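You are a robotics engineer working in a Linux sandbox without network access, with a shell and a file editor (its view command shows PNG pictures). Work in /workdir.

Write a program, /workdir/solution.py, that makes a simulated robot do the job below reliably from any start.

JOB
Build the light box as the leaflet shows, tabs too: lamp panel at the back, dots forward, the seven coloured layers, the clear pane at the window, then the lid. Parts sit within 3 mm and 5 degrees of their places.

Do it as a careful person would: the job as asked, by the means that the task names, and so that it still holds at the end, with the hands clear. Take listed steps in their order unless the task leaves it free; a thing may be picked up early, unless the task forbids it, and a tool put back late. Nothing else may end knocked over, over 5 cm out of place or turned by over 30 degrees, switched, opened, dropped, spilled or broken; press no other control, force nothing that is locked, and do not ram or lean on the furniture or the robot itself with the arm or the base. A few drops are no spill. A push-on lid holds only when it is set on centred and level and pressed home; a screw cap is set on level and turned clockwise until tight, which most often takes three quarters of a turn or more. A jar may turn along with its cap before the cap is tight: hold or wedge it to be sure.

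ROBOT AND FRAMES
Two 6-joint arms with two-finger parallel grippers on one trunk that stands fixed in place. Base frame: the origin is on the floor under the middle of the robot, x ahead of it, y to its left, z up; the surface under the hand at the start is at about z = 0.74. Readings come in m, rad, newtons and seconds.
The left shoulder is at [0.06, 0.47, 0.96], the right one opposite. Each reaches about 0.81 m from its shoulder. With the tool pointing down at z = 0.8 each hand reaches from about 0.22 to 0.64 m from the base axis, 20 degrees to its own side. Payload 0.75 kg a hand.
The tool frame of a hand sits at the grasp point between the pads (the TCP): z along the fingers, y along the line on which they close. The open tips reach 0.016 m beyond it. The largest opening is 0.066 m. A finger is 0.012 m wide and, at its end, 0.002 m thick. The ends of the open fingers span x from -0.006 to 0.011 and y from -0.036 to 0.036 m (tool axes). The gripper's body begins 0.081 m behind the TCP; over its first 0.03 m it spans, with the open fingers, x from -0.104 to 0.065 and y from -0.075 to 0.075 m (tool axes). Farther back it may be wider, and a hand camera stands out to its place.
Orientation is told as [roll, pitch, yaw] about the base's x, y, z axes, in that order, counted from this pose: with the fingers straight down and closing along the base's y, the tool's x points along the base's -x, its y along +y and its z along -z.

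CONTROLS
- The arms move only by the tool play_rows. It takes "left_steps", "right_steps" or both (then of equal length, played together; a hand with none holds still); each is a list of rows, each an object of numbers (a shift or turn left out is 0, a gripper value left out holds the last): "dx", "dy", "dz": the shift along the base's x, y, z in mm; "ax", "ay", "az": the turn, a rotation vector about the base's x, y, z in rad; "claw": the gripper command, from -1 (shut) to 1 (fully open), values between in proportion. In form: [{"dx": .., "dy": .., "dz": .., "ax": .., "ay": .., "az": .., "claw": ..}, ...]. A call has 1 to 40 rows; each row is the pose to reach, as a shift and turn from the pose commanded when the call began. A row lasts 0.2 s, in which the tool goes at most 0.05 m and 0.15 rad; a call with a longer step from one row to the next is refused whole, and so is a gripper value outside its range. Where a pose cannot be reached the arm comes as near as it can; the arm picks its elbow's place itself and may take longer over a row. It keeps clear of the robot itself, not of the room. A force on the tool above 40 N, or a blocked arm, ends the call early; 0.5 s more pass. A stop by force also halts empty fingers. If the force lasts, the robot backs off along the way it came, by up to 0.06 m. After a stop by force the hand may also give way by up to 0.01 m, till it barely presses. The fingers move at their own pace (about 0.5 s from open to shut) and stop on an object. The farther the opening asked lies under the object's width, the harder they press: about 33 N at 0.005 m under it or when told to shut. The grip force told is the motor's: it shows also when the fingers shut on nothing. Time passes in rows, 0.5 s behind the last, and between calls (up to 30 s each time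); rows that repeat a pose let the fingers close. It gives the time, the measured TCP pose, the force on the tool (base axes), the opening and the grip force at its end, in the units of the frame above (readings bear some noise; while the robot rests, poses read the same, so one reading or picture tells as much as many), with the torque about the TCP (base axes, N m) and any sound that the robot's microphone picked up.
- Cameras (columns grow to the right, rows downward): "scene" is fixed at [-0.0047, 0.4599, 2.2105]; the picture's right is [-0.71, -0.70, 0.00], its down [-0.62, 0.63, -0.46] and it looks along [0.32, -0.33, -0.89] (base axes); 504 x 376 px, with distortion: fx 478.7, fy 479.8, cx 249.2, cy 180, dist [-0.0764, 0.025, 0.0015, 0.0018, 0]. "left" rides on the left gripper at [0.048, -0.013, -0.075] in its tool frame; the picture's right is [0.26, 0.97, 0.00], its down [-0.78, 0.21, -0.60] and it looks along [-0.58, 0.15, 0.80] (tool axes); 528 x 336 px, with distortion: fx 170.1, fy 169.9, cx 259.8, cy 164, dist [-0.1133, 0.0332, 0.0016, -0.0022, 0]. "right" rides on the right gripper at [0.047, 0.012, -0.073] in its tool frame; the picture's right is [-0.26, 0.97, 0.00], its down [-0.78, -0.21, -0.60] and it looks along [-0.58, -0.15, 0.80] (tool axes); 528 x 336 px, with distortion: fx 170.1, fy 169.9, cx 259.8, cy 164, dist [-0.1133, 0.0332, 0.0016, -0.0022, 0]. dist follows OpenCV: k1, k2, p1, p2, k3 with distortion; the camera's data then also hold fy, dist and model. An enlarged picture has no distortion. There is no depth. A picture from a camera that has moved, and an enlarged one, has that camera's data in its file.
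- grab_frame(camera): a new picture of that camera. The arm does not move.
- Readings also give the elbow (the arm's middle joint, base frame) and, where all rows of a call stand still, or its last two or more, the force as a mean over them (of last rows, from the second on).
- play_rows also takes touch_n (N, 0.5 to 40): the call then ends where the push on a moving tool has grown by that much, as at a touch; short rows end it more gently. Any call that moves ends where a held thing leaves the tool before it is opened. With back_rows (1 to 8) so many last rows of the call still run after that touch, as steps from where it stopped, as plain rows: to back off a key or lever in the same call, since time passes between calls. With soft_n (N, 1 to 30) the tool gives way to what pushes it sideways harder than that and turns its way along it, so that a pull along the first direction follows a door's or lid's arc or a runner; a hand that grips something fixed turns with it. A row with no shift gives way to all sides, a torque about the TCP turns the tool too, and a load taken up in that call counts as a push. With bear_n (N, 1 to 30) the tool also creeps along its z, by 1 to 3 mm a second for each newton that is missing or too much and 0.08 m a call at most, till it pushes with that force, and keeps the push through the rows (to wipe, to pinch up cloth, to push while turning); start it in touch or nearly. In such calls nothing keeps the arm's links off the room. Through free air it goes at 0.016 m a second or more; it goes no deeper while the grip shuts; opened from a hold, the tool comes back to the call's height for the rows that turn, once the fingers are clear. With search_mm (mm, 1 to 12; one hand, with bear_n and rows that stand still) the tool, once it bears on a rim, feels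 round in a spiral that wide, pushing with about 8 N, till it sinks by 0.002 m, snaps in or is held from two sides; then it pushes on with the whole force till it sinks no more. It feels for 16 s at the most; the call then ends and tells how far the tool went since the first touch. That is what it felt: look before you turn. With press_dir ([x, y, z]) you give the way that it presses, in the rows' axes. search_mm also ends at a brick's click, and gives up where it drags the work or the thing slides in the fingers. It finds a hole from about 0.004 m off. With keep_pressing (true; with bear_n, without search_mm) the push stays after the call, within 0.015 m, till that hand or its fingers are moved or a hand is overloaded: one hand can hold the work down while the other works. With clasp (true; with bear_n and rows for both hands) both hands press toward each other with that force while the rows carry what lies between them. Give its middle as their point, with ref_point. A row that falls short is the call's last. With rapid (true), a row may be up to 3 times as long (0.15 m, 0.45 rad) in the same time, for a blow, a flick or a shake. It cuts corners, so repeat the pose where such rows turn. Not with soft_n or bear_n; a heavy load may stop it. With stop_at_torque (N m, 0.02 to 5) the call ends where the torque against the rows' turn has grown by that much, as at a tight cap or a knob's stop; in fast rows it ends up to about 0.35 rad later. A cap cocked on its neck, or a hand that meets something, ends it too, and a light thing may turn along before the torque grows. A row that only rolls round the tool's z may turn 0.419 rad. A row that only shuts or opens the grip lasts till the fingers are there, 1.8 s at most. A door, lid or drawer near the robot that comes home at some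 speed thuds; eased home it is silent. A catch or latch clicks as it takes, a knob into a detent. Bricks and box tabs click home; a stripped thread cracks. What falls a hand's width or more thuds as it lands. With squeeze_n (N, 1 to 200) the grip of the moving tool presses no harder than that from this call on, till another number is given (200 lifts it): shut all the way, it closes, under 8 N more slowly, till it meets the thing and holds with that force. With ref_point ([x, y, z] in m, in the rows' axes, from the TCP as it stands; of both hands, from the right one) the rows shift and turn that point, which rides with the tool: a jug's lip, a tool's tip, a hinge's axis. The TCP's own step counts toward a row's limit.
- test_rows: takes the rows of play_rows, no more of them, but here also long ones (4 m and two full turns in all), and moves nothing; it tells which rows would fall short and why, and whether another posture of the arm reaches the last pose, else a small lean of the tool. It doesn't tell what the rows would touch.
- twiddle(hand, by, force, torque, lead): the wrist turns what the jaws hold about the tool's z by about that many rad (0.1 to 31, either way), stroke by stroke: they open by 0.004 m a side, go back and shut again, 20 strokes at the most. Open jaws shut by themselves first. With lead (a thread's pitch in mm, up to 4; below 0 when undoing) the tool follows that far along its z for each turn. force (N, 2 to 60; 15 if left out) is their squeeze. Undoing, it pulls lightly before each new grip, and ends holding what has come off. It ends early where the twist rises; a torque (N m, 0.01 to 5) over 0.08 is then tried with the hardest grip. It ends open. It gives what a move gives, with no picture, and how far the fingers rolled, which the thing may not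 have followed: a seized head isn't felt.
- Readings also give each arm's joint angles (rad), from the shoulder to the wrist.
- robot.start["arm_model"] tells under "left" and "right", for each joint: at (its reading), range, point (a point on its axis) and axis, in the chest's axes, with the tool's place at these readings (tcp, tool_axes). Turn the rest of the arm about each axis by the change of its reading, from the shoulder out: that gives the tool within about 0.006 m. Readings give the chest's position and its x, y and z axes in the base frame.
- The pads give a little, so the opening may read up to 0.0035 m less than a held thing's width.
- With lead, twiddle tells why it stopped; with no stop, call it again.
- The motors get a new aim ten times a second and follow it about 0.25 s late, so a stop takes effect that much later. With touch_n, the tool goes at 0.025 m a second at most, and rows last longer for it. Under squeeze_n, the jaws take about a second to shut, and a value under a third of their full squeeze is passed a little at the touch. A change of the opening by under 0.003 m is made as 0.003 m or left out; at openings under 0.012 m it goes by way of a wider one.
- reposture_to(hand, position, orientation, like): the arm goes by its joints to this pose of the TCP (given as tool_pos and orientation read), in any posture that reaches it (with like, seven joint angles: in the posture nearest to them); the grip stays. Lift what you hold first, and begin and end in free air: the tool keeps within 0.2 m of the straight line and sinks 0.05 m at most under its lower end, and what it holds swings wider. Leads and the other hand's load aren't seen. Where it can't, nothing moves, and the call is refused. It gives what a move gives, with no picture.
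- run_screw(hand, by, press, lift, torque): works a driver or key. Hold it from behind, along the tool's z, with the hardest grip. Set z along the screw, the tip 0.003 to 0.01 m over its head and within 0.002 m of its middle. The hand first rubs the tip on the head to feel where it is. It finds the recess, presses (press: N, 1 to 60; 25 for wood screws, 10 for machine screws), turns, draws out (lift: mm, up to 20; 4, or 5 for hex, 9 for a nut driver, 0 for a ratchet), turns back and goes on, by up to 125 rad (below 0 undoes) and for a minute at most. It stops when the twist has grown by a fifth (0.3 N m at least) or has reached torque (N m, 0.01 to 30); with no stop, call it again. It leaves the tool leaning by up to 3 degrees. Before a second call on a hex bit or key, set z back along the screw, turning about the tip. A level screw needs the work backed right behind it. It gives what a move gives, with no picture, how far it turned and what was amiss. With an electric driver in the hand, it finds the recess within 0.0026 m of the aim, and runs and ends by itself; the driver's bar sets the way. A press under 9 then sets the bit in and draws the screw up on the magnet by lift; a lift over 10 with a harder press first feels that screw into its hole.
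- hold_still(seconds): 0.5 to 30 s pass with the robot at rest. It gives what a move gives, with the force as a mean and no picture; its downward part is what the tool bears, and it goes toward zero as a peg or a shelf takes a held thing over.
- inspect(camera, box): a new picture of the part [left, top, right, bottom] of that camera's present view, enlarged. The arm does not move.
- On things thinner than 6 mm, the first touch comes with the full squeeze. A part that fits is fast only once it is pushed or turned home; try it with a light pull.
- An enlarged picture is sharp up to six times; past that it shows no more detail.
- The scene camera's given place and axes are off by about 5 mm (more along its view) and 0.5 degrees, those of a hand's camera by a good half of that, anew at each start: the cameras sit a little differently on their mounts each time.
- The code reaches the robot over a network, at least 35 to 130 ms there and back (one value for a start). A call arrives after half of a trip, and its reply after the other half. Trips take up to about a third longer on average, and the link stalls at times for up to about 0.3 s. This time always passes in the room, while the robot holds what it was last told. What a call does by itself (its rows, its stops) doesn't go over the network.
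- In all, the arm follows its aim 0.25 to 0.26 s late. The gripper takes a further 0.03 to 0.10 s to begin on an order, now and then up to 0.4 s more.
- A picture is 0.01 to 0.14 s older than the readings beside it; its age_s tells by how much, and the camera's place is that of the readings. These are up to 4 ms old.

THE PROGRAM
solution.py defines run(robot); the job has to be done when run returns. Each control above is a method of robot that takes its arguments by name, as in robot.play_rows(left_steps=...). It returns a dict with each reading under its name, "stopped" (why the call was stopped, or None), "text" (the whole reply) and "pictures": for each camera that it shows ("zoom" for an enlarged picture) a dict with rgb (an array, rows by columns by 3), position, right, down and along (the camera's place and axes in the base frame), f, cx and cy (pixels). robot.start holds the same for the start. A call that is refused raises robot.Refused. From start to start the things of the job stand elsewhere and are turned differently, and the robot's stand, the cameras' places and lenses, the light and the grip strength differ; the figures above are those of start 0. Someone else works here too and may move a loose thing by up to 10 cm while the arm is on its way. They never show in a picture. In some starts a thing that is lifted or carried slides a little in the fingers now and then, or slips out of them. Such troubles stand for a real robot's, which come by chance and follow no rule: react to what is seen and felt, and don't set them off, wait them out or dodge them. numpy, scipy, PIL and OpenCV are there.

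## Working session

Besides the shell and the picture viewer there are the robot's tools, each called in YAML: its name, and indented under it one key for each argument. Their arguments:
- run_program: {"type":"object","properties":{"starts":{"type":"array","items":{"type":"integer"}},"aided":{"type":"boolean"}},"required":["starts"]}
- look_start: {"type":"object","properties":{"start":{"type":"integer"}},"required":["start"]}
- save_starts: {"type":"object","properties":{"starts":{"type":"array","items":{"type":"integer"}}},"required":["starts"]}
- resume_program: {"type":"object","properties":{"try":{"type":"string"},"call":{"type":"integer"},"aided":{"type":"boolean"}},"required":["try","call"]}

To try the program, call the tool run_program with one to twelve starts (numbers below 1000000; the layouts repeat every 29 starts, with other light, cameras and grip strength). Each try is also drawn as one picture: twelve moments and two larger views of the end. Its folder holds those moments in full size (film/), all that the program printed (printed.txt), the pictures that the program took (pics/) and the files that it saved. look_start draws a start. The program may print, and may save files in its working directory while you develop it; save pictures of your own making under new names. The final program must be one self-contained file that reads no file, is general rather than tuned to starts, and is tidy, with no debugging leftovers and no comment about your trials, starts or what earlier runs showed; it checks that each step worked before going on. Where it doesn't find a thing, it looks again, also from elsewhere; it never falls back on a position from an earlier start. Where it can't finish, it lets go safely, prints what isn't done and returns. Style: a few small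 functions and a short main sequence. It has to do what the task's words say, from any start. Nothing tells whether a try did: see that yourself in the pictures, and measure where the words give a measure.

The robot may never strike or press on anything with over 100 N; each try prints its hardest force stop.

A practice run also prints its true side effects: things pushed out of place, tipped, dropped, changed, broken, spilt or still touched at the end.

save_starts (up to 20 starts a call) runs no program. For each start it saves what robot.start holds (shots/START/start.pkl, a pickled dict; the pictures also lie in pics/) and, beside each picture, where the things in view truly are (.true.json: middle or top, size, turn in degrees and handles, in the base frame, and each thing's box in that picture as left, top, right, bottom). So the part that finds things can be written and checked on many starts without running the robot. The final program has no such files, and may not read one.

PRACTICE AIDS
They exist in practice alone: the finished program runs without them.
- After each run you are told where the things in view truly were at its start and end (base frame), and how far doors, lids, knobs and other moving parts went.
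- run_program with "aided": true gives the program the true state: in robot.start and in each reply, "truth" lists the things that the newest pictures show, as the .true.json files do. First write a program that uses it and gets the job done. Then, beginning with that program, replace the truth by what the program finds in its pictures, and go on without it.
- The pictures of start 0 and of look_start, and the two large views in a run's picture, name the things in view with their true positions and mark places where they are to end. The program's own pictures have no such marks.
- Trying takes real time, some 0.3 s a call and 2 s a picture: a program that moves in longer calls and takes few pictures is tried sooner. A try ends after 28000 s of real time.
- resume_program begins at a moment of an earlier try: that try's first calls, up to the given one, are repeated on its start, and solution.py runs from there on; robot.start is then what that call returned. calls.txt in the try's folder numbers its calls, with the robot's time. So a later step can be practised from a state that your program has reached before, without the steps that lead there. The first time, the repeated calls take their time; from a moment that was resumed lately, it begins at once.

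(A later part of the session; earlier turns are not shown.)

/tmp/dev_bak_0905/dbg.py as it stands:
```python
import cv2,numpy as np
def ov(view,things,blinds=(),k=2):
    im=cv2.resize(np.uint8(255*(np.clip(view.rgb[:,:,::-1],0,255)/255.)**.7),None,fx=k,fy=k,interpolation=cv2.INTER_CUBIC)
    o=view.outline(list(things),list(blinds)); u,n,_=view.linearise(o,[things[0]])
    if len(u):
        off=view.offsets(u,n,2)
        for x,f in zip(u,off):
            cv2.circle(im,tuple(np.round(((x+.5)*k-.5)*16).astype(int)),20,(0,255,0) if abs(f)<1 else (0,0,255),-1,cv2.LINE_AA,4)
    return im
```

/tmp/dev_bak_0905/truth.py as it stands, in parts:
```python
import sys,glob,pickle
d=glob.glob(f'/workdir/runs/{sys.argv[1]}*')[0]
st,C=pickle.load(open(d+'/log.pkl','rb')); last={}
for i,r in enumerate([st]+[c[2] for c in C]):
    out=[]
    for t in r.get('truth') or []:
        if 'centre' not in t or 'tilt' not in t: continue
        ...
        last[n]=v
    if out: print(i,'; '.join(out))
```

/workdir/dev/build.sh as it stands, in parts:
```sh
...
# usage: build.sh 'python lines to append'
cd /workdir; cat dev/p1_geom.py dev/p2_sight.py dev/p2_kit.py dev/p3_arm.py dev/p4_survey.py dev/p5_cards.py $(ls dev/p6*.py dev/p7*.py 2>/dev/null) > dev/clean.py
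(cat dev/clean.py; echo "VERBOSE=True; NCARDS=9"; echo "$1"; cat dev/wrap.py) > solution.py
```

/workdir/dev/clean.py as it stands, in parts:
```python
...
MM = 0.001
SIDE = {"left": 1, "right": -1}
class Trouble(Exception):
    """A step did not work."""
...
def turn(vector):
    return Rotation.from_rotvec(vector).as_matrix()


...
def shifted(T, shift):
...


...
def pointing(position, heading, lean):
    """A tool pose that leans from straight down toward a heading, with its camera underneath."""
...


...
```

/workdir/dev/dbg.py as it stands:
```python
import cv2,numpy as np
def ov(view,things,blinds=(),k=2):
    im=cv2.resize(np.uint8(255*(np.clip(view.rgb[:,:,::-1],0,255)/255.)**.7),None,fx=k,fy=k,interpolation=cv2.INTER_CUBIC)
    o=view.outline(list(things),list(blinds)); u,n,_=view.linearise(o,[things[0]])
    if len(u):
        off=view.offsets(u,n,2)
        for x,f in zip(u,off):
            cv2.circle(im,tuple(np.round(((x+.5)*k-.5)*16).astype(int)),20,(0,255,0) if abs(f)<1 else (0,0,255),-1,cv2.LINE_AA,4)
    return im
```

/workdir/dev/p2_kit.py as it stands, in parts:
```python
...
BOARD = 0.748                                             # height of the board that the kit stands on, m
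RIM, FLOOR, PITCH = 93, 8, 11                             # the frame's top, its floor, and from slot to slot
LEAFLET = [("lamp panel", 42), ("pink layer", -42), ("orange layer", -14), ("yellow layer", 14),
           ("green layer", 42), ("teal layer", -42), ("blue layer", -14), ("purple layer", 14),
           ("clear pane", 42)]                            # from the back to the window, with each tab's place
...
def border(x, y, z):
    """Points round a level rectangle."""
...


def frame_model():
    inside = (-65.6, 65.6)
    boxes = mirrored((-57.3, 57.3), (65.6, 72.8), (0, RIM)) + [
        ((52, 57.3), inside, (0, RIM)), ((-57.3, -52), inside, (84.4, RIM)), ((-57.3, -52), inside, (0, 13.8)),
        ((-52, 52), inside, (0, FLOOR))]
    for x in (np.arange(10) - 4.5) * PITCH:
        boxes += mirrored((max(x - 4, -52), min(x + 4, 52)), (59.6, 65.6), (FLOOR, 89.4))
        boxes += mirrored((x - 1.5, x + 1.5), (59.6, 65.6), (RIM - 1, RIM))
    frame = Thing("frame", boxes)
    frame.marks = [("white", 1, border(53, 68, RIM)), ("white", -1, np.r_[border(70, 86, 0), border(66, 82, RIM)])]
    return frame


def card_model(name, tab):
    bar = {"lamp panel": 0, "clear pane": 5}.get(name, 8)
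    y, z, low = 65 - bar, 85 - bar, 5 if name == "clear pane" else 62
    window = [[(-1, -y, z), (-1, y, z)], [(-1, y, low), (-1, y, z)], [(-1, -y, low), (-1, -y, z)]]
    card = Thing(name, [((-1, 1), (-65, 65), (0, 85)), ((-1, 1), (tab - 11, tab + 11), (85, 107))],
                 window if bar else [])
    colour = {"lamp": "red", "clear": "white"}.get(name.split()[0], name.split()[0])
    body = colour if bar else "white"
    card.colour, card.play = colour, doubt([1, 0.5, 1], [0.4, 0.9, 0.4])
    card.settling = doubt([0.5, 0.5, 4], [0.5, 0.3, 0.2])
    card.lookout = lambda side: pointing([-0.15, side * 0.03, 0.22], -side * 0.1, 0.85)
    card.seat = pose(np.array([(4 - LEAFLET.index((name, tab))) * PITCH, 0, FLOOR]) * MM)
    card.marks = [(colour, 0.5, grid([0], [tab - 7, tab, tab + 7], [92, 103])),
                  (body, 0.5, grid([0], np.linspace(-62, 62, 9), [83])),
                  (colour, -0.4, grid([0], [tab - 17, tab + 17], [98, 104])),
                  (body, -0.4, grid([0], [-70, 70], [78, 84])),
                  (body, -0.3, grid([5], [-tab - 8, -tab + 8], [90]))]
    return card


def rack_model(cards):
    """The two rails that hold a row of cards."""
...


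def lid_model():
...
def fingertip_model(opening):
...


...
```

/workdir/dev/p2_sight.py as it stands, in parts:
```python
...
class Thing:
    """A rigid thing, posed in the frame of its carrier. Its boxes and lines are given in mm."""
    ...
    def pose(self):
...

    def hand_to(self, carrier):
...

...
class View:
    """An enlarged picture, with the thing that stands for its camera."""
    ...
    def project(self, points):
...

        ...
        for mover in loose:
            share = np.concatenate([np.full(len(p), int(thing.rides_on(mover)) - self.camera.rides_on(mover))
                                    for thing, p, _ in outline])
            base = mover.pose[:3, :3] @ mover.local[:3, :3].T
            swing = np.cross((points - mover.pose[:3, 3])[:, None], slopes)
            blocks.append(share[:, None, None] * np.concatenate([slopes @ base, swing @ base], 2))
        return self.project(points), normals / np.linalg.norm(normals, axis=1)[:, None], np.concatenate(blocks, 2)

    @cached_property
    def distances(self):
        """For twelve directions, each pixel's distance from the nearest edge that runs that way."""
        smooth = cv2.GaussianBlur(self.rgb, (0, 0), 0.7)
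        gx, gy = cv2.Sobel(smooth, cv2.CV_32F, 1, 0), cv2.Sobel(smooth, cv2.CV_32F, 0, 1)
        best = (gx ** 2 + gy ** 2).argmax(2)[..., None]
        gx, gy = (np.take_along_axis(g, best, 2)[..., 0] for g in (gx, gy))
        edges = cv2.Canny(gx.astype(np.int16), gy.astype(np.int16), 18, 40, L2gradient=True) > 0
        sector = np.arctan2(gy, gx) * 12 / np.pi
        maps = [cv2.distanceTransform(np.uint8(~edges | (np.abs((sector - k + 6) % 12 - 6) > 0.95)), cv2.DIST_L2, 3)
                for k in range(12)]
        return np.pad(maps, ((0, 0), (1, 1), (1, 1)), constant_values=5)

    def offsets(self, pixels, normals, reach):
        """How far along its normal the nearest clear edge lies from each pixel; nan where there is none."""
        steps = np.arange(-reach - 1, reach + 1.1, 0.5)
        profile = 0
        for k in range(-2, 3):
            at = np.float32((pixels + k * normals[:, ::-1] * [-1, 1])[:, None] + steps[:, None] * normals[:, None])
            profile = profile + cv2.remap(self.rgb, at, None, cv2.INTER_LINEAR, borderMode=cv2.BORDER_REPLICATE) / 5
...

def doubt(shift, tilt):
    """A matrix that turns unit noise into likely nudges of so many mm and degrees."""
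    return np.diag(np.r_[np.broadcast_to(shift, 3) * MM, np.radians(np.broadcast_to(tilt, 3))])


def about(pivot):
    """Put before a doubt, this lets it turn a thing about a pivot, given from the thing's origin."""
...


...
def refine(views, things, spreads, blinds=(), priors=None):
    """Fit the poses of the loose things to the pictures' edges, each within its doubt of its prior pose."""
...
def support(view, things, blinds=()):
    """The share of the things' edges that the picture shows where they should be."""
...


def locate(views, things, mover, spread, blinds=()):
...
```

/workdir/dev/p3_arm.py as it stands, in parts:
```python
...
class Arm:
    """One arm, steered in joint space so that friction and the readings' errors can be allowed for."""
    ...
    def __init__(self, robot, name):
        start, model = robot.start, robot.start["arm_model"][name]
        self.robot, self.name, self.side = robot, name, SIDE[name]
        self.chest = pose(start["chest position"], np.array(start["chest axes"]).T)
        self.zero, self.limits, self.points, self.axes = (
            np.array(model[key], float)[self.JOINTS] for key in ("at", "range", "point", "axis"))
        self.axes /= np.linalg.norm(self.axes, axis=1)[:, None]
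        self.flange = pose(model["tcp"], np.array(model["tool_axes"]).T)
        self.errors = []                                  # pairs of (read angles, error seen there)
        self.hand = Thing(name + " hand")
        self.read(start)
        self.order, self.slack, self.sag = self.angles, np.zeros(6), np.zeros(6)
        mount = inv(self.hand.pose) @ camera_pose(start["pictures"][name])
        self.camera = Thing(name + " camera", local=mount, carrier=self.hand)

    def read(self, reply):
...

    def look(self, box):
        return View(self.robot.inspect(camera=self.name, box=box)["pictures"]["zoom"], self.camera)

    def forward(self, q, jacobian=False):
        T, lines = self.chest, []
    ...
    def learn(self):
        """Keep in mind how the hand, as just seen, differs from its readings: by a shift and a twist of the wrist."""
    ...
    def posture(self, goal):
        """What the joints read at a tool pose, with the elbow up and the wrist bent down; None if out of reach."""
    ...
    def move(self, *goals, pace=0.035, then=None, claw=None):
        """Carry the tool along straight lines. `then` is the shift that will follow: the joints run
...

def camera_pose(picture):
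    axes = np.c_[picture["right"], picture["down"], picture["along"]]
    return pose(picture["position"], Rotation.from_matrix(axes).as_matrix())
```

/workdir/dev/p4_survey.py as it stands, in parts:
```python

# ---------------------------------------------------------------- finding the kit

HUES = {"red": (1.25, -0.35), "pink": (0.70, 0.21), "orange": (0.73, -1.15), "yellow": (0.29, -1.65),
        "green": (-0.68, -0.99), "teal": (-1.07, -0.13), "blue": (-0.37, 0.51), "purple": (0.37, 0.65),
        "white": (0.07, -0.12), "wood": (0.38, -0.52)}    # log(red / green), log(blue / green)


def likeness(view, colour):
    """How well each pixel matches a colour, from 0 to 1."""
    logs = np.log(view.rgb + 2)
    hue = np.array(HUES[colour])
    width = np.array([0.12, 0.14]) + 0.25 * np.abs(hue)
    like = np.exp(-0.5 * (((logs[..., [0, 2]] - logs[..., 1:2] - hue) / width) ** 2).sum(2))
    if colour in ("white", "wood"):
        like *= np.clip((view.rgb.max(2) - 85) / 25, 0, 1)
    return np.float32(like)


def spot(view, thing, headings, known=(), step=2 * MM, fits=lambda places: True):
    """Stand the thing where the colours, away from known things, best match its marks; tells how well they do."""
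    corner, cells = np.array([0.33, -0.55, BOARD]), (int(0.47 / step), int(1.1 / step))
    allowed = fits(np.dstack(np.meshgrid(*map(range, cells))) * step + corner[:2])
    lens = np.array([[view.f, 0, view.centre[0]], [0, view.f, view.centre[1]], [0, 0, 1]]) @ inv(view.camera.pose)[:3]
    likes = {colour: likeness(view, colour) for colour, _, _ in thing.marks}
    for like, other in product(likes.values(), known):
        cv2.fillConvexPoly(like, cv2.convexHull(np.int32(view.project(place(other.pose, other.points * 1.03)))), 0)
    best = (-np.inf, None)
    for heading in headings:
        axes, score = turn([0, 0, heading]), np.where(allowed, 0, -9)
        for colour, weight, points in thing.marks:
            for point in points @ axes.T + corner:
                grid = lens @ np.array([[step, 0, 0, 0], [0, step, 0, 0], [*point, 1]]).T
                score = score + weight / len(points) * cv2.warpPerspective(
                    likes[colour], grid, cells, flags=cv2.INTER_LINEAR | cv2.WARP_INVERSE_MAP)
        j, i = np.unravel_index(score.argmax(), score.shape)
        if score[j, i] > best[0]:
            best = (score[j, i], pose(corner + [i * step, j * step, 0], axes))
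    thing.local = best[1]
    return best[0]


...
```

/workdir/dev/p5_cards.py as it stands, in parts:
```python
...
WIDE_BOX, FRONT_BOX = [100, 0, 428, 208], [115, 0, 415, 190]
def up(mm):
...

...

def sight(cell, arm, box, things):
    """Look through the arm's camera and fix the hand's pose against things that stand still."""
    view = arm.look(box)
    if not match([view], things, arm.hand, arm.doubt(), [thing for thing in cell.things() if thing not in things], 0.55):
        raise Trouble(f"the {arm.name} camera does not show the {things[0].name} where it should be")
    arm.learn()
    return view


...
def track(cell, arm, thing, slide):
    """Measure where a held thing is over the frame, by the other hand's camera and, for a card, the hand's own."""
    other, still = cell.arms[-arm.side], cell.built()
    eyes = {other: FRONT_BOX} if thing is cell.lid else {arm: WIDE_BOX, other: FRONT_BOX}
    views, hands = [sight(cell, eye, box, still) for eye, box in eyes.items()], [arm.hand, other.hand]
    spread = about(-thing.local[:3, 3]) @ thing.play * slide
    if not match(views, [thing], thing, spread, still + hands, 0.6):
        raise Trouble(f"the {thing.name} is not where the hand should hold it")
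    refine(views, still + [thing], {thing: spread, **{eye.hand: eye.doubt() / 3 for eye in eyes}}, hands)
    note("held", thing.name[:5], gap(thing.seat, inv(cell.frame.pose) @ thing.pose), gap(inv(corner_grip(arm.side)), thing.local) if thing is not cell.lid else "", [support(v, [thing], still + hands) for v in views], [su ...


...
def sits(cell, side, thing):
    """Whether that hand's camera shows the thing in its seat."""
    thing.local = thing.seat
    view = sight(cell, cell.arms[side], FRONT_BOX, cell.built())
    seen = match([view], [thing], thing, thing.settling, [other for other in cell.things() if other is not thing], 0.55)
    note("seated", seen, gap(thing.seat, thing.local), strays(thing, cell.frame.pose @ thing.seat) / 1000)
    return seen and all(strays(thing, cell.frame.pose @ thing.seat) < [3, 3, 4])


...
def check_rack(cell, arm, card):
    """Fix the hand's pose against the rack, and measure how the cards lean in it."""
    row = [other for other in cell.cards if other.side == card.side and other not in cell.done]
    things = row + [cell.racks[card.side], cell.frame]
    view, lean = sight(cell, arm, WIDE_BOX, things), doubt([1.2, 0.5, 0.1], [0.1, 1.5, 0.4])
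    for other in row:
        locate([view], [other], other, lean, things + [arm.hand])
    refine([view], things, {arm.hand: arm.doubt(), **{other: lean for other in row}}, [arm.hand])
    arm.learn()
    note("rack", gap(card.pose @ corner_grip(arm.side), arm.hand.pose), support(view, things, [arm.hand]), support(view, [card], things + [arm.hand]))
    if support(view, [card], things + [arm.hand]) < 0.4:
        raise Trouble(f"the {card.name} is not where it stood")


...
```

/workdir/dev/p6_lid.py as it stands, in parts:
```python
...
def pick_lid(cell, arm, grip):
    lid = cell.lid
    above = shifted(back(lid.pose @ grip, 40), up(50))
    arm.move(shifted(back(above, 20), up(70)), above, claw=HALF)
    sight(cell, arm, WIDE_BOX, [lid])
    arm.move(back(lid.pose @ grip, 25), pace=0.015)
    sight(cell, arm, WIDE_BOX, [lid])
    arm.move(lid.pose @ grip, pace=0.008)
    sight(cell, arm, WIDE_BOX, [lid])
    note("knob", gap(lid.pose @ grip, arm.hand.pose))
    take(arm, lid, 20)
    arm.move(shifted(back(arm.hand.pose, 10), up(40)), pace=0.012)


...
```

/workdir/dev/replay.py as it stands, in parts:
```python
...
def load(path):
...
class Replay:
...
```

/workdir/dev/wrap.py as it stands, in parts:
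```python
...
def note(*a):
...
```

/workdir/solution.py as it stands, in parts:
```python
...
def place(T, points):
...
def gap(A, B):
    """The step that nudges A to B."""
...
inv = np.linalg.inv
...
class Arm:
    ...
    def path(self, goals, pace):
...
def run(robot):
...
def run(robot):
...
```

View /tmp/a.png

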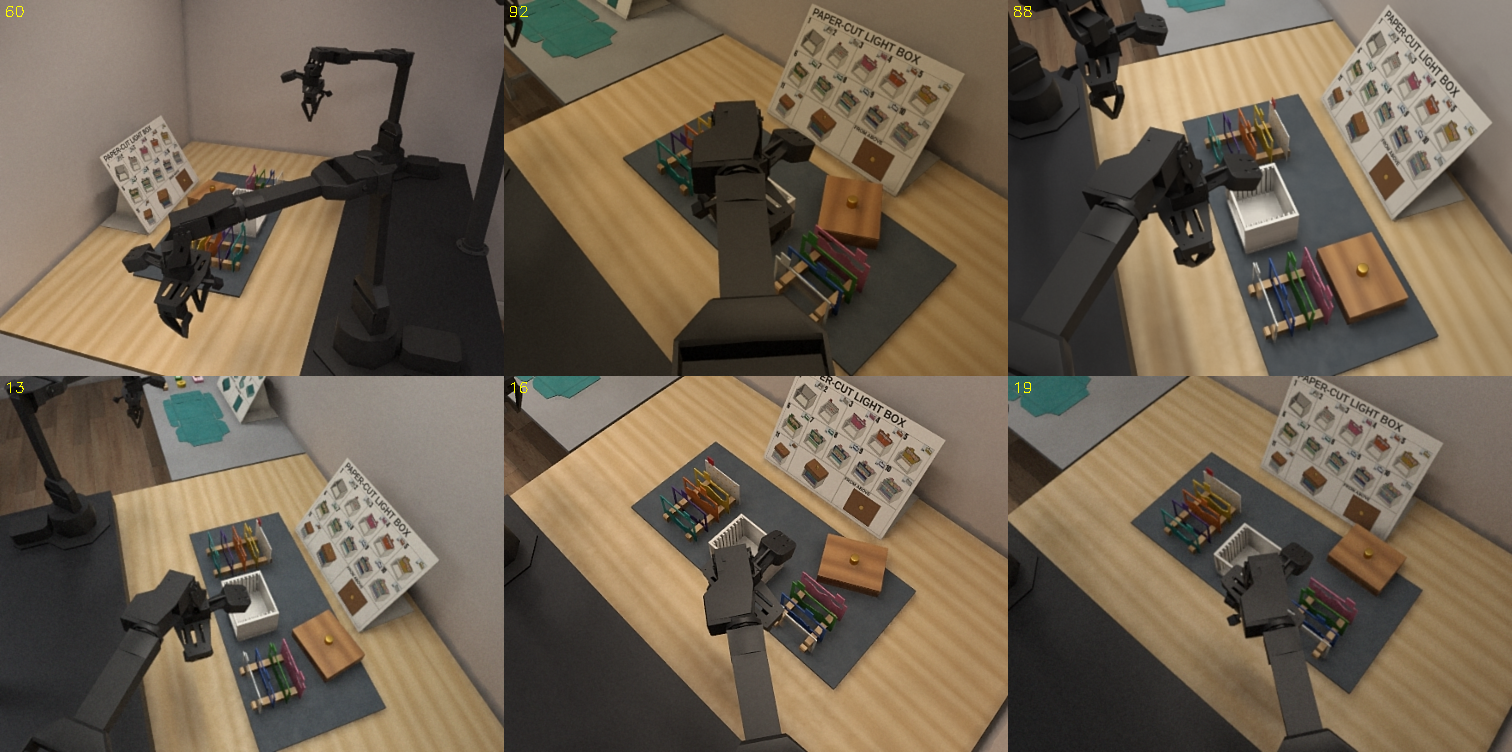

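```bash
cd /workdir; grep -A32 ease runs/019_start37/notes.txt | cut -c1-110; python dev/truth.py 019_start37 lid frame | tail -32
```

```text
[310] ease 0.63
[316] knob [-1.1 -0.7  0.4 -0.9  1.8 -4.2]
[322] held lid [ -0.7  -0.5  62.8  12.7 -19.5  -4.7]  [0.94] [0.72]
[324] held lid [ 3.5 -4.1 34.9  3.1  4.1 -9.9]  [0.92] [0.7]
[326] held lid [-0.5  1.3 13.  -2.3 -3.3  2.5]  [0.8] [0.82]
[328] held lid [ -0.3  -1.4  11.5 -10.2  -1.3   3.2]  [0.86] [0.83]
[330] held lid [ 0.9 -2.9 12.5 -2.6  0.6 -4.4]  [0.81] [0.86]
[332] held lid [ 0.   2.7 13.7  2.7  4.3 -3.6]  [0.81] [0.84]
[334] held lid [ 0.9 -1.5 10.8 -4.2 -3.   3. ]  [0.9] [0.85]
[336] held lid [-0.6  1.  12.2  2.  -1.1 -0.5]  [0.84] [0.85]
[338] held lid [ -0.    0.3   5.6 -20.2  -2.5   3.8]  [0.88] [0.84]
[338] CAUGHT
[340] held lid [ -0.3  -0.6   8.1 -10.    4.3  -2.1]  [0.83] [0.8]
[342] held lid [ 0.7  2.1 13.3  3.6  6.2 -5.9]  [0.79] [0.83]
[344] held lid [ 0.5 -0.9 11.1  1.6  3.9 -2.5]  [0.85] [0.84]
[346] held lid [ 0.3 -1.7  0.7 20.8 -3.2  3.7]  [0.91] [0.81]
[346] CAUGHT
[348] held lid [-2.   1.8 10.9 -0.6 -6.3  3.8]  [0.83] [0.79]
[350] held lid [ 0.9 -2.7  8.2 -6.8  5.  -2.3]  [0.89] [0.81]
[352] held lid [ -0.5  -4.1   9.  -16.5   5.7  -3.7]  [0.85] [0.82]
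[354] held lid [ 0.4  6.  15.1 16.7 -8.4  4.6]  [0.87] [0.83]
[356] held lid [ 0.9 -3.3 14.7 -0.8 -6.   2.1]  [0.85] [0.84]
[356] TROUBLE the lid does not go in
[362] frame [497.1  30.7 748. ] [1.] 0.82
[367] held lid [ -0.3   9.4  43.8  -8.3 -20.   29.6]  [0.88] [0.72]
[369] held lid [ 3.3 -4.9 30.6 -5.7  4.2 -7.8]  [0.9] [0.75]
[371] held lid [-0.6 -1.2  9.2 -3.8  0.3  5. ]  [0.9] [0.81]
[373] held lid [  0.2   1.9  14.    2.6  -4.9 -11.7]  [0.7] [0.83]
[375] held lid [ 0.8 -2.  15.7  1.   0.2  6.4]  [0.9] [0.79]
[377] held lid [-0.6  0.  16.7  3.9 -2.8  1.8]  [0.88] [0.82]
[379] held lid [-0.7  3.1 13.6  6.  -1.5  1.1]  [0.8] [0.85]
[381] held lid [ -0.   -2.5  12.9 -13.5   1.6  -1.5]  [0.87] [0.83]
[383] held lid [ 1.5  3.5 13.7 12.6  4.5  4.5]  [0.8] [0.81]
329 lid [495, 29, 875] -90.0 0
331 lid [494, 33, 876] -90.0 0
333 lid [495, 30, 873] -90.0 0
335 lid [493, 32, 874] -90.0 0
337 lid [494, 32, 868] -90.0 1
339 lid [494, 30, 870] -90.0 1
341 lid [496, 31, 875] -91.0 0
343 lid [495, 27, 873] -90.0 0
345 lid [495, 28, 863] -90.0 1
347 lid [492, 32, 873] -90.0 0
349 lid [495, 28, 871] -90.0 1
351 lid [494, 27, 871] -91.0 1
353 lid [495, 32, 876] -90.0 1
355 lid [495, 27, 877] -91.0 0
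357 lid [495, 27, 876] -91.0 0
358 lid [495, 27, 874] -90.0 1
359 lid [495, 27, 953] -91.0 1
360 lid [234, -480, 980] -144.0 16
363 lid [234, -480, 979] -144.0 16
364 lid [236, -479, 964] -142.0 16
366 lid [493, 40, 906] -89.0 1
368 lid [497, 26, 892] -91.0 1
370 lid [494, 30, 871] -90.0 0
372 lid [494, 32, 876] -90.0 1
374 lid [495, 29, 878] -90.0 1
376 lid [493, 31, 879] -90.0 1
378 lid [493, 31, 875] -90.0 0
380 lid [494, 29, 875] -90.0 0
382 lid [497, 32, 876] -90.0 1
384 lid [495, 29, 873] -90.0 0
386 lid [494, 30, 862] -90.0 0
388 lid [494, 30, 861] -90.0 0
```

```bash
cd /workdir; cat > /tmp/t9.py <<'EOF'
import sys,glob; sys.path[:0]=['/workdir/dev']
from replay import *
d=glob.glob(f'/workdir/runs/{sys.argv[1]}*')[0]; S=load(d+'/solution.py'); R=Replay(d); S.note=lambda *a:None; S.VERBOSE=False
tr=S.track; first={}
def track(cell,arm,thing,slide):
    tr(cell,arm,thing,slide)
    if thing is cell.lid:
        o=cell.arms[-arm.side]; key=tuple(o.angles.round(2)); first.setdefault(key,o.camera.pose)
        T={t['name'].split()[-1]:np.array(t['centre']) for t in R.calls[R.i-1][2]['truth'] if 'centre' in t}
        fix=first[key]@S.inv(o.camera.pose)@thing.pose
        c=lambda P:(S.place(S.inv(cell.frame.pose)@P,[0,0,.0285])-[0,0,.0465])*1000-(T['lid']-T['frame'])*1000
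        print(R.i,'cam',S.gap(first[key],o.camera.pose)*1000,'err',c(thing.pose),'err fixedcam',c(fix),o.angles[3:]*1000)
S.track=track
try: S.run(R)
except End: pass
EOF
python /tmp/t9.py 019_start37 | head -28
```

```text
322 cam [ 0.  0.  0.  0.  0. -0.] err [ 1.7 -1.9 -1.3] err fixedcam [ 1.7 -1.9 -1.3] [ 1056.   562. -1525.]
324 cam [ 0.6 -0.3 -0.2 -0.8 -1.  -0.9] err [ 1.6 -2.2 -1.1] err fixedcam [ 1.1 -1.8 -1.2] [ 1056.   562. -1525.]
326 cam [ 0.8 -0.2 -0.1 -2.  -1.3  0. ] err [ 1.4 -0.7 -1. ] err fixedcam [ 0.6 -0.3 -1.5] [ 1056.   562. -1525.]
328 cam [ 1.1 -0.2 -0.3 -3.1 -1.3  0.4] err [ 0.6 -0.1 -1.5] err fixedcam [-0.6  0.3 -2.1] [ 1056.   562. -1525.]
330 cam [ 1.3 -0.2 -0.6 -4.2 -1.6  0.7] err [ 0.9 -1.8 -1.5] err fixedcam [-0.7 -1.4 -2.1] [ 1056.   562. -1525.]
332 cam [ 1.3  0.1 -0.3 -4.6 -2.3  0.3] err [ 1.1 -0.3 -1.3] err fixedcam [-0.4 -0.1 -2.3] [ 1056.   562. -1525.]
334 cam [ 1.4  0.1 -0.4 -5.  -2.6  0.7] err [ 0.8 -1.4 -1.2] err fixedcam [-1.  -1.1 -2.3] [ 1056.   562. -1525.]
336 cam [ 1.3  0.  -0.4 -5.1 -2.9  1.2] err [ 1.4 -1.1 -0.8] err fixedcam [-0.5 -0.9 -1.9] [ 1056.   562. -1525.]
338 cam [ 1.2 -0.1 -0.4 -4.7 -4.   1.1] err [ 0.9 -1.2 -1.4] err fixedcam [-0.9 -0.8 -2.6] [ 1056.   562. -1525.]
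340 cam [ 1.4  0.  -0.2 -4.4 -3.6  1. ] err [ 0.8 -0.3 -0.9] err fixedcam [-1.1 -0.  -2.1] [ 1056.   562. -1525.]
342 cam [ 1.6 -0.3 -0.7 -4.9 -3.4  1.4] err [-0.1  1.  -0.7] err fixedcam [-2.3  1.5 -1.5] [ 1056.   562. -1525.]
344 cam [ 1.7 -0.1 -0.8 -5.7 -2.8  1.6] err [ 0.6  2.1 -0.9] err fixedcam [-1.7  2.5 -1.8] [ 1056.   562. -1525.]
346 cam [ 1.6 -0.1 -0.7 -5.4 -3.8  1.2] err [ 0.2 -0.3 -1.3] err fixedcam [-2.   0.2 -2.3] [ 1056.   562. -1525.]
348 cam [ 1.8  0.2 -0.4 -4.7 -4.   0.7] err [ 0.8 -0.2 -1.1] err fixedcam [-1.5 -0.1 -2.3] [ 1056.   562. -1525.]
350 cam [ 2.   0.2 -0.3 -5.4 -2.3  1.5] err [ 1.  -0.5 -1.8] err fixedcam [-1.5 -0.4 -3. ] [ 1056.   562. -1525.]
352 cam [ 2.2  0.3 -0.2 -5.  -1.9  0.7] err [ 0.7 -0.6 -1. ] err fixedcam [-1.9 -0.5 -2.2] [ 1056.   562. -1525.]
354 cam [ 2.2 -0.1 -1.  -5.  -3.2  0.9] err [0.2 3.5 0.1] err fixedcam [-2.4  3.8 -0.5] [ 1056.   562. -1525.]
356 cam [ 2.  -0.2 -1.5 -5.6 -3.7  1.7] err [ 0.8 -0.3 -1.3] err fixedcam [-2.   0.1 -1.6] [ 1056.   562. -1525.]
lid: the lid does not go in
367 cam [ 0.  0.  0.  0. -0. -0.] err [ 1.1 -0.4 -1.2] err fixedcam [ 1.1 -0.4 -1.2] [ 1112.   539. -1503.]
369 cam [ 0.1  0.2  0.1 -1.4 -0.2  0.4] err [ 1.4 -0.8 -0.4] err fixedcam [ 1.2 -0.9 -0.8] [ 1112.   539. -1503.]
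371 cam [ 0.5 -0.3  0.2 -0.7 -1.7 -0.1] err [ 0.4 -1.1 -0.8] err fixedcam [-0.3 -0.7 -1.4] [ 1112.   539. -1503.]
373 cam [ 0.8 -0.4  0.4 -1.1 -1.3  0.4] err [ 1.1 -0.2 -1. ] err fixedcam [ 0.   0.3 -1.8] [ 1112.   539. -1503.]
375 cam [ 1.1 -0.6  0.2 -1.1 -1.3  0.2] err [ 0.8 -1.1 -1.3] err fixedcam [-0.5 -0.4 -1.9] [ 1112.   539. -1503.]
377 cam [ 1.3 -0.8  0.  -2.1 -0.8  1. ] err [ 1.3 -1.1 -1.3] err fixedcam [-0.3 -0.3 -1.9] [ 1112.   539. -1503.]
379 cam [ 1.4 -0.7  0.5 -1.6 -1.5  0.5] err [ 1.2  1.9 -0.4] err fixedcam [-0.4  2.7 -1.4] [ 1112.   539. -1503.]
381 cam [ 1.4 -0.8  0.5 -1.2 -1.9  0.5] err [ 1.  -1.1 -1.1] err fixedcam [-0.6 -0.3 -2.1] [ 1112.   539. -1503.]
383 cam [ 1.4 -1.   0.4 -0.4 -2.8  0.1] err [-0.4  1.1 -1.3] err fixedcam [-2.1  2.2 -2.1] [ 1112.   539. -1503.]
```

```bash
cd /workdir; OLD=1 python dev/replay.py 019_start37 352 354 >/dev/null; ls -la /tmp/a.png
```

```text
-rw-r--r-- 1 agent agent 929294 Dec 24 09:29 /tmp/a.png
```

View /tmp/a.png

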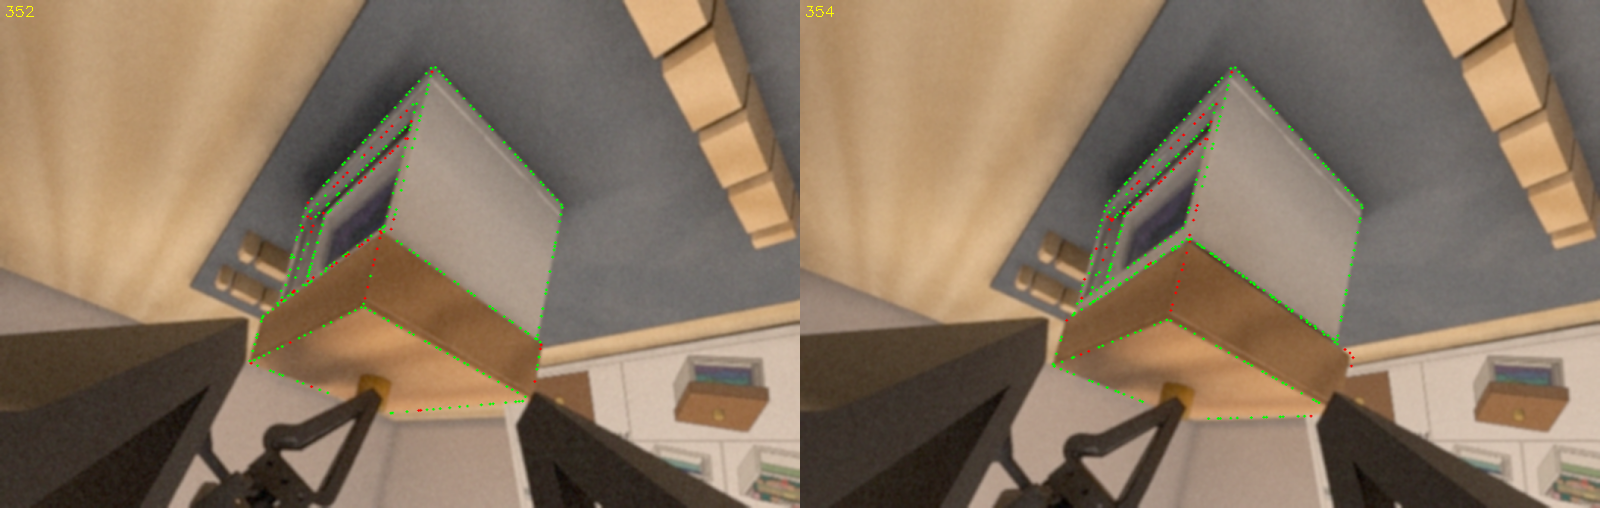

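```bash
cd /workdir/dev && python - <<'EOF'
def sub(f,a,b,n=1):
    s=open(f).read(); assert a in s,(f,a); open(f,'w').write(s.replace(a,b,n))
# camera class
sub('p2_sight.py','''def doubt(shift, tilt):''','''class Camera(Thing):
    def __init__(self, robot, name, carrier=None):
        self.robot, self.lens = robot, robot.start["pictures"][name]
        axes = Rotation.from_matrix(np.transpose([self.lens[key] for key in ("right", "down", "along")]))
        super().__init__(name, local=pose(self.lens["position"], axes.as_matrix()))
        self.hand_to(carrier)

    def look(self, box):
        return View(self.robot.inspect(camera=self.name, box=box)["pictures"]["zoom"], self)

    def look_at(self, middle, reach):
        """A view of the space within reach of a middle."""
        lens = self.lens
        seen = place(inv(self.pose), middle + np.array(list(product((-1, 0, 1), repeat=3))) * reach)
        rays = (seen[:, :2] / np.maximum(seen[:, 2:], 0.01)).clip(-1.6, 1.6)
        radii = (rays ** 2).sum(1, keepdims=True)
        pixels = rays * (1 + lens["dist"][0] * radii + lens["dist"][1] * radii ** 2) * lens["f"] + [lens["cx"], lens["cy"]]
        size = np.array(lens["rgb"].shape[1::-1])
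        return self.look([int(b) for b in np.r_[pixels.min(0).clip(0, size - 20), pixels.max(0).clip(20, size)]])


def doubt(shift, tilt):''')
sub('p2_sight.py','''    @cached_property
    def distances(self):''','''    @cached_property
    def hues(self):
        """log(red / green) and log(blue / green) of each pixel, balanced so that the dark greys have none."""
        logs = np.log(self.rgb + 2)
        hues = logs[..., [0, 2]] - logs[..., 1:2]
        grey = np.abs(hues).max(2) < 0.3
        if grey.any():
            hues -= np.median(hues[grey & (logs[..., 1] <= np.percentile(logs[grey, 1], 60))], 0)
        return hues

    @cached_property
    def distances(self):''')
sub('p3_arm.py','''        mount = inv(self.hand.pose) @ camera_pose(start["pictures"][name])
        self.camera = Thing(name + " camera", local=mount, carrier=self.hand)
''','''        self.camera = Camera(robot, name, self.hand)
''')
sub('p3_arm.py','''    def look(self, box):
        return View(self.robot.inspect(camera=self.name, box=box)["pictures"]["zoom"], self.camera)

''','')
s=open('p3_arm.py').read(); open('p3_arm.py','w').write(s[:s.index('\n\ndef camera_pose')])
sub('p2_kit.py','''("white", -1, np.r_[border(70, 86, 0), border(66, 82, RIM)])]''','''("slate", 0.5, border(72, 88, 0)),
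                   ("white", -0.5, np.r_[border(70, 86, 0), border(66, 82, RIM)])]''')
sub('p2_kit.py','''    card.colour, card.play = colour, doubt(''','''    card.play = doubt(''')
open('p4_survey.py','w').write('''

# ---------------------------------------------------------------- finding the kit

HUES = {"red": (1.25, -0.35), "pink": (0.70, 0.21), "orange": (0.73, -1.15), "yellow": (0.29, -1.65),
        "green": (-0.68, -0.99), "teal": (-1.07, -0.13), "blue": (-0.37, 0.51), "purple": (0.37, 0.65),
        "white": (0.08, -0.10), "wood": (0.39, -0.52), "slate": (0, 0)}


def likeness(view, colour):
    """How well each pixel matches a colour, from 0 to 1."""
    hue, light = np.array(HUES[colour]), np.clip((view.rgb.max(2) - 85) / 25, 0, 1)
    like = np.exp(-0.5 * (((view.hues - hue) / ([0.12, 0.14] + 0.25 * np.abs(hue))) ** 2).sum(2))
    return np.float32(like * {"white": light, "wood": light, "slate": 1 - light}.get(colour, 1))


def spot(view, thing, headings, known, step):
    """The three poses on the board at which the colours, away from known things, best match the thing's marks."""
    corner, cells = np.array([0.33, -0.55, BOARD]), (int(0.47 / step), int(1.1 / step))
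    lens = np.array([[view.f, 0, view.centre[0]], [0, view.f, view.centre[1]], [0, 0, 1]]) @ inv(view.camera.pose)[:3]
    likes = {colour: likeness(view, colour) for colour, _, _ in thing.marks}
    for like, other in product(likes.values(), known):
        cv2.fillConvexPoly(like, cv2.convexHull(np.int32(view.project(place(other.pose, other.points * 1.03)))), 0)
    stances = turn(np.outer(np.radians(headings), [0, 0, 1]))
    scores = np.zeros((len(stances), *cells[::-1]), np.float32)
    for (score, axes), (colour, weight, points) in product(zip(scores, stances), thing.marks):
        for point in points @ axes.T + corner:
            warp = lens @ np.array([[step, 0, 0, 0], [0, step, 0, 0], [*point, 1]]).T
            score += weight / len(points) * cv2.warpPerspective(likes[colour], warp, cells, flags=cv2.WARP_INVERSE_MAP)
    top = scores.max(0)
    peaks = sorted(np.argwhere((top > 0.2) & (top == cv2.dilate(top, np.ones((25, 9))))), key=lambda at: -top[tuple(at)])
    return [(top[j, i], pose(corner + [i * step, j * step, 0], stances[scores[:, j, i].argmax()])) for j, i in peaks[:3]]


def find(views, thing, headings, spread, known=(), blinds=(), step=4 * MM):
    """Stand the thing where its colours and edges match best; tells whether they match well."""
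    fits = [(0, 0, thing.local)]
    for view in views:
        for score, thing.local in spot(view, thing, headings, known, step):
            locate([view], [thing], thing, spread, blinds)
            fits.append((score, support(view, [thing], blinds), thing.local))
    note("find", thing.name, *[f"{a:.2f}/{b:.2f}" for a, b, _ in sorted(fits, key=lambda fit: -fit[0] - fit[1])[:3]])
    colours, edges, thing.local = max(fits, key=lambda fit: fit[0] + fit[1])
    note("  at", gap(np.eye(4), thing.pose))
    return colours > 0.3 and edges > 0.4


class Cell:
    """The robot and what it knows of the kit."""

    def __init__(self, robot):
        self.arms = {side: Arm(robot, name) for name, side in SIDE.items()}
        self.camera = Camera(robot, "scene")
        self.frame, self.lid = frame_model(), lid_model()
        self.cards = [card_model(*entry) for entry in LEAFLET]
        self.racks, self.done, self.tries = {}, [], 0

    def things(self):
        return self.cards + [self.frame, self.lid] + [arm.hand for arm in self.arms.values()]

    def built(self):
        return [self.frame] + self.done


def park(arm, attempt=0):
    arm.move(pointing([0.24 - 0.03 * attempt, arm.side * (0.48 + 0.05 * attempt), 1.0], arm.side * 0.5, 0.3))


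def withdraw(arm):
    """Lift the hand straight up, clear of the kit, and park it."""
    clear = shifted(arm.hand.pose, [0, 0, BOARD + 0.24 - arm.hand.pose[2, 3]])
    if clear[2, 3] > arm.hand.pose[2, 3] and arm.posture(clear) is not None:
        arm.move(clear, pace=0.015)
    park(arm)


def calibrate(arm):
    """Find where the camera sits on the hand, from its view of the fingertips."""
    for attempt in range(3):
        park(arm, attempt)
        view, given = arm.camera.look([150, 80, 390, 230]), arm.camera.local
        tips = fingertip_model(arm.opening)
        tips.carrier = arm.hand
        locate([view], [tips], arm.camera, doubt(3.5, 0.01))
        if support(view, [tips]) > 0.6:
            return
        arm.camera.local = given


def hover(cell, arm):
    """Hold a hand's camera high over its half of the board; on each try a little elsewhere."""
    y = cell.frame.pose[1, 3] + arm.side * (0.2, 0.26, 0.15)[cell.tries % 3]
    arm.move(pointing([0.38, y, 1.08], -arm.side * 0.15, 0.4))


def shows_frame(cell, camera, body, spread):
    """Find the frame with one camera; its standing level on the board also tells how the camera's body is posed."""
    frame, given, loose = cell.frame, body.local, doubt(6, [1, 1, 5] if body is camera else [3, 3, 5])
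    if not find([camera.look_at([0.55, 0, BOARD], [0.17, 0.3, 0.03])], frame, range(-40, 41, 8), loose, blinds=cell.done):
        return False
    view = camera.look_at(place(frame.pose, up(50)), [0.08, 0.09, 0.05])
    locate([view], [frame], frame, doubt(2, 1), cell.done)
    level = pose([*frame.pose[:2, 3], BOARD], turn(gap(np.eye(4), frame.pose)[3:] * [0, 0, 1]))
    for _ in range(2):
        refine([view], [frame], {frame: doubt([40, 40, 0], [0, 0, 10]), body: spread}, cell.done,
               {frame: level, body: given})
    note("frame", camera.name, gap(np.eye(4), frame.pose), support(view, [frame], cell.done))
    if support(view, [frame], cell.done) < 0.55:
        body.local = given
    return body.local is not given


def find_frame(cell):
    """With the scene camera or, where an arm or the angle hinders that, with a hand's."""
    if not (NOSCENE or cell.tries % 2) and shows_frame(cell, cell.camera, cell.camera, doubt([5, 5, 9], 0.5)):
        return
    for arm in cell.arms.values():
        hover(cell, arm)
        if shows_frame(cell, arm.camera, arm.hand, arm.doubt()):
            return arm.learn()
    raise Trouble("the frame is not to be seen")


def overview(cell, middle, reach):
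    """Each hand's view of its half of the board; the middle is the left half's, its y counted from the frame."""
    views = []
    for side, arm in cell.arms.items():
        hover(cell, arm)
        sight(cell, arm, cell.built(), arm.camera.look_at(place(cell.frame.pose, up(50)), [0.11, 0.12, 0.06]))
        views.append(arm.camera.look_at([middle[0], cell.frame.pose[1, 3] + side * middle[1], middle[2]], reach))
    return views


def find_cards(cell):
    cards = [card for card in cell.cards if card.carrier is None]
    views, lean = overview(cell, [0.53, 0.23, BOARD + 0.06], [0.14, 0.15, 0.05]), about(up(85)) @ doubt([3, 3, 0.5], [0.3, 1.5, 1.5])
    for card in cards:
        if not find(views, card, [0], lean, [cell.frame], step=2 * MM):
            raise Trouble(f"the {card.name} is not to be seen")
        card.side = 1 if card.pose[1, 3] > cell.frame.pose[1, 3] else -1
    for side, view in zip(cell.arms, views):
        row = [card for card in cards if card.side == side]
        for card in row:
            locate([view], [card], card, lean / 2, cards)
        if row:
            rack = cell.racks.setdefault(side, rack_model(row))
            locate([view], [rack], rack, doubt([4, 3, 0.5], [0, 0, 1]), cards)
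            note("rack", gap(np.eye(4), rack.pose), support(view, [rack], cards), [support(view, [card], cards) for card in row])


def find_lid(cell):
    views = overview(cell, [0.59, 0.13, BOARD + 0.02], [0.18, 0.25, 0.02])
    if not find(views, cell.lid, range(-90, 90, 10), doubt([8, 8, 0.5], [0, 0, 7]), [cell.frame], cell.cards + [cell.frame]):
        raise Trouble("the lid is not to be seen")
''')
s=open('p5_cards.py').read()
s=s.replace('''def sight(cell, arm, box, things):
    """Look through the arm's camera and fix the hand's pose against things that stand still."""
    view = arm.look(box)
''','''def sight(cell, arm, things, view):
    """Fix the hand's pose by its camera's view of things that stand still."""
''')
s=s.replace('sight(cell, eye, box, still)','sight(cell, eye, still, eye.camera.look(box))')
s=s.replace('''sight(cell, cell.arms[side], FRONT_BOX, cell.built())''','''sight(cell, cell.arms[side], cell.built(), cell.arms[side].camera.look(FRONT_BOX))''')
s=s.replace('sight(cell, arm, WIDE_BOX, things)','sight(cell, arm, things, arm.camera.look(WIDE_BOX))')
open('p5_cards.py','w').write(s)
s=open('p6_lid.py').read().replace('sight(cell, arm, WIDE_BOX, [lid])','sight(cell, arm, [lid], arm.camera.look(WIDE_BOX))'); open('p6_lid.py','w').write(s)
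EOF
cat > /tmp/survey_main.py <<'EOF'
NOSCENE=False
def run(robot):
    global NOSCENE
    cell = Cell(robot)
    for arm in cell.arms.values():
        calibrate(arm)
    for NOSCENE in (False, True):
        for arm in cell.arms.values(): arm.errors.clear()
        cell.racks.clear()
        for f in (find_frame, find_cards, find_lid):
            try: f(cell)
            except Trouble as t: print(t); note("TROUBLE",t)
        note("RESULT", *[gap(cell.frame.pose, t.pose)[:2].round(4) for t in cell.cards+[cell.lid]])
EOF
./build.sh "VERBOSE=False; $(cat /tmp/survey_main.py)"; cd /workdir; python -c "import solution"
```

```text
(no output)
```

run_program:
  starts: [31,60,92]
  aided: true

```text
start 31: the program ran to its end; ended at 26 s after 31 calls; force stops 0; side effects: none; picture: runs/021_start31/film.png
truly, at the start (base frame, m): clear pane middle [0.432, -0.275, 0.801], turned -90.0 degrees; purple landscape layer middle [0.492, 0.135, 0.801], turned -90.0 degrees; blue landscape layer middle [0.465, -0.275, 0.801], turned -90.0 degrees; teal landscape layer middle [0.452, 0.135, 0.801], turned -90.0 degrees; green landscape layer middle [0.502, -0.275, 0.801], turned -90.0 degrees; yellow landscape layer middle [0.572, 0.135, 0.801], turned -90.0 degrees; orange landscape layer middle [0.532, 0.135, 0.801], turned -90.0 degrees; pink landscape layer middle [0.537, -0.275, 0.801], turned -90.0 degrees; white lamp panel middle [0.612, 0.135, 0.801], turned -90.0 degrees; wooden light box lid middle [0.662, -0.195, 0.776], turned -99.0 degrees; white light box frame middle [0.495, -0.07, 0.794], turned -90.0 degrees; slate project board middle [0.565, -0.07, 0.755], turned -90.0 degrees; teal box lid flap middle [0.6, 0.814,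 0.741], turned to 0.0 degrees (shut 90.0, open 0.0); teal box right lid wing middle [0.501, 0.905, 0.741], turned to 0.0 degrees (shut 90.0, open 0.0)
truly, at the end (base frame, m): clear pane middle [0.432, -0.275, 0.801], turned -90.0 degrees; purple landscape layer middle [0.492, 0.135, 0.801], turned -90.0 degrees; blue landscape layer middle [0.465, -0.275, 0.801], turned -90.0 degrees; teal landscape layer middle [0.452, 0.135, 0.801], turned -90.0 degrees; green landscape layer middle [0.502, -0.275, 0.801], turned -90.0 degrees; yellow landscape layer middle [0.572, 0.135, 0.801], turned -90.0 degrees; orange landscape layer middle [0.532, 0.135, 0.801], turned -90.0 degrees; pink landscape layer middle [0.537, -0.275, 0.801], turned -90.0 degrees; white lamp panel middle [0.612, 0.135, 0.801], turned -90.0 degrees; wooden light box lid middle [0.662, -0.195, 0.776], turned -99.0 degrees; white light box frame middle [0.495, -0.07, 0.794], turned -90.0 degrees; slate project board middle [0.565, -0.07, 0.755], turned -90.0 degrees
truly, parts that move: teal box lid flap turns from 90 (shut) to 0 (open) degrees: 0 at the start, 0 to 0 on the way, 0 at the end; teal box right lid wing turns from 90 (shut) to 0 (open) degrees: 0 at the start, 0 to 0 on the way, 0 at the end
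the right camera does not show the frame where it should be
the right camera does not show the frame where it should be
cpu 7 t 25.9 calls 31 pics 20

start 60: the program ran to its end; ended at 25 s after 31 calls; force stops 0; side effects: none; picture: runs/021_start60/film.png
truly, at the start (base frame, m): clear pane middle [0.432, -0.275, 0.801], turned -90.0 degrees; purple landscape layer middle [0.492, 0.135, 0.801], turned -90.0 degrees; blue landscape layer middle [0.465, -0.275, 0.801], turned -90.0 degrees; teal landscape layer middle [0.452, 0.135, 0.801], turned -90.0 degrees; green landscape layer middle [0.502, -0.275, 0.801], turned -90.0 degrees; yellow landscape layer middle [0.572, 0.135, 0.801], turned -90.0 degrees; orange landscape layer middle [0.532, 0.135, 0.801], turned -90.0 degrees; pink landscape layer middle [0.537, -0.275, 0.801], turned -90.0 degrees; wooden light box lid middle [0.662, -0.195, 0.776], turned -99.0 degrees; teal box lid flap middle [0.6, 0.814, 0.741], turned to 0.0 degrees (shut 90.0, open 0.0); teal box right lid wing middle [0.501, 0.905, 0.741], turned to 0.0 degrees (shut 90.0, open 0.0); white light box frame middle [0.495, -0.07, 0.794], turned -90.0 degrees; teal box lid middle [0.6, 0.908, 0.741], turned to 0.0 degrees (shut 90.0, open 0.0)
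truly, at the end (base frame, m): clear pane middle [0.432, -0.275, 0.801], turned -90.0 degrees; purple landscape layer middle [0.492, 0.135, 0.801], turned -90.0 degrees; blue landscape layer middle [0.465, -0.275, 0.801], turned -90.0 degrees; teal landscape layer middle [0.452, 0.135, 0.801], turned -90.0 degrees; green landscape layer middle [0.502, -0.275, 0.801], turned -90.0 degrees; yellow landscape layer middle [0.572, 0.135, 0.801], turned -90.0 degrees; orange landscape layer middle [0.532, 0.135, 0.801], turned -90.0 degrees; pink landscape layer middle [0.537, -0.275, 0.801], turned -90.0 degrees; white lamp panel middle [0.612, 0.135, 0.801], turned -90.0 degrees; wooden light box lid middle [0.662, -0.195, 0.776], turned -99.0 degrees; white light box frame middle [0.495, -0.07, 0.794], turned -90.0 degrees; slate project board middle [0.565, -0.07, 0.755], turned -90.0 degrees
truly, parts that move: teal box lid flap turns from 90 (shut) to 0 (open) degrees: 0 at the start, 0 to 0 on the way, 0 at the end; teal box right lid wing turns from 90 (shut) to 0 (open) degrees: 0 at the start, 0 to 0 on the way, 0 at the end; teal box lid turns from 90 (shut) to 0 (open) degrees: 0 at the start, 0 to 0 on the way, 0 at the end
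the right camera does not show the frame where it should be
the right camera does not show the frame where it should be
cpu 8 t 24.9 calls 31 pics 20

start 92: the program ran to its end; ended at 29 s after 33 calls; force stops 0; side effects: none; picture: runs/021_start92/film.png
truly, at the start (base frame, m): clear pane middle [0.432, -0.175, 0.801], turned -90.0 degrees; purple landscape layer middle [0.492, 0.235, 0.801], turned -90.0 degrees; blue landscape layer middle [0.465, -0.175, 0.801], turned -90.0 degrees; teal landscape layer middle [0.452, 0.235, 0.801], turned -90.0 degrees; green landscape layer middle [0.502, -0.175, 0.801], turned -90.0 degrees; yellow landscape layer middle [0.572, 0.235, 0.801], turned -90.0 degrees; orange landscape layer middle [0.532, 0.235, 0.801], turned -90.0 degrees; pink landscape layer middle [0.537, -0.175, 0.801], turned -90.0 degrees; wooden light box lid middle [0.665, -0.102, 0.776], turned 34.0 degrees; white light box frame middle [0.495, 0.03, 0.794], turned -90.0 degrees; slate project board middle [0.565, 0.03, 0.755], turned -90.0 degrees; teal box right lid wing middle [0.501, 1.005, 0.741], turned to 0.0 degrees (shut 90.0, open 0.0); teal box lid flap middle [0.6, 0.914, 0.741], turned to 0.0 degrees (shut 90.0, open 0.0)
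truly, at the end (base frame, m): clear pane middle [0.432, -0.175, 0.801], turned -90.0 degrees; purple landscape layer middle [0.492, 0.235, 0.801], turned -90.0 degrees; blue landscape layer middle [0.465, -0.175, 0.801], turned -90.0 degrees; teal landscape layer middle [0.452, 0.235, 0.801], turned -90.0 degrees; green landscape layer middle [0.502, -0.175, 0.801], turned -90.0 degrees; yellow landscape layer middle [0.572, 0.235, 0.801], turned -90.0 degrees; orange landscape layer middle [0.532, 0.235, 0.801], turned -90.0 degrees; pink landscape layer middle [0.537, -0.175, 0.801], turned -90.0 degrees; white lamp panel middle [0.612, 0.235, 0.801], turned -90.0 degrees; wooden light box lid middle [0.665, -0.102, 0.776], turned 34.0 degrees; white light box frame middle [0.495, 0.03, 0.794], turned -90.0 degrees; slate project board middle [0.565, 0.03, 0.755], turned -90.0 degrees
truly, parts that move: teal box right lid wing turns from 90 (shut) to 0 (open) degrees: 0 at the start, 0 to 0 on the way, 0 at the end; teal box lid flap turns from 90 (shut) to 0 (open) degrees: 0 at the start, 0 to 0 on the way, 0 at the end
cpu 11 t 28.5 calls 33 pics 22
```

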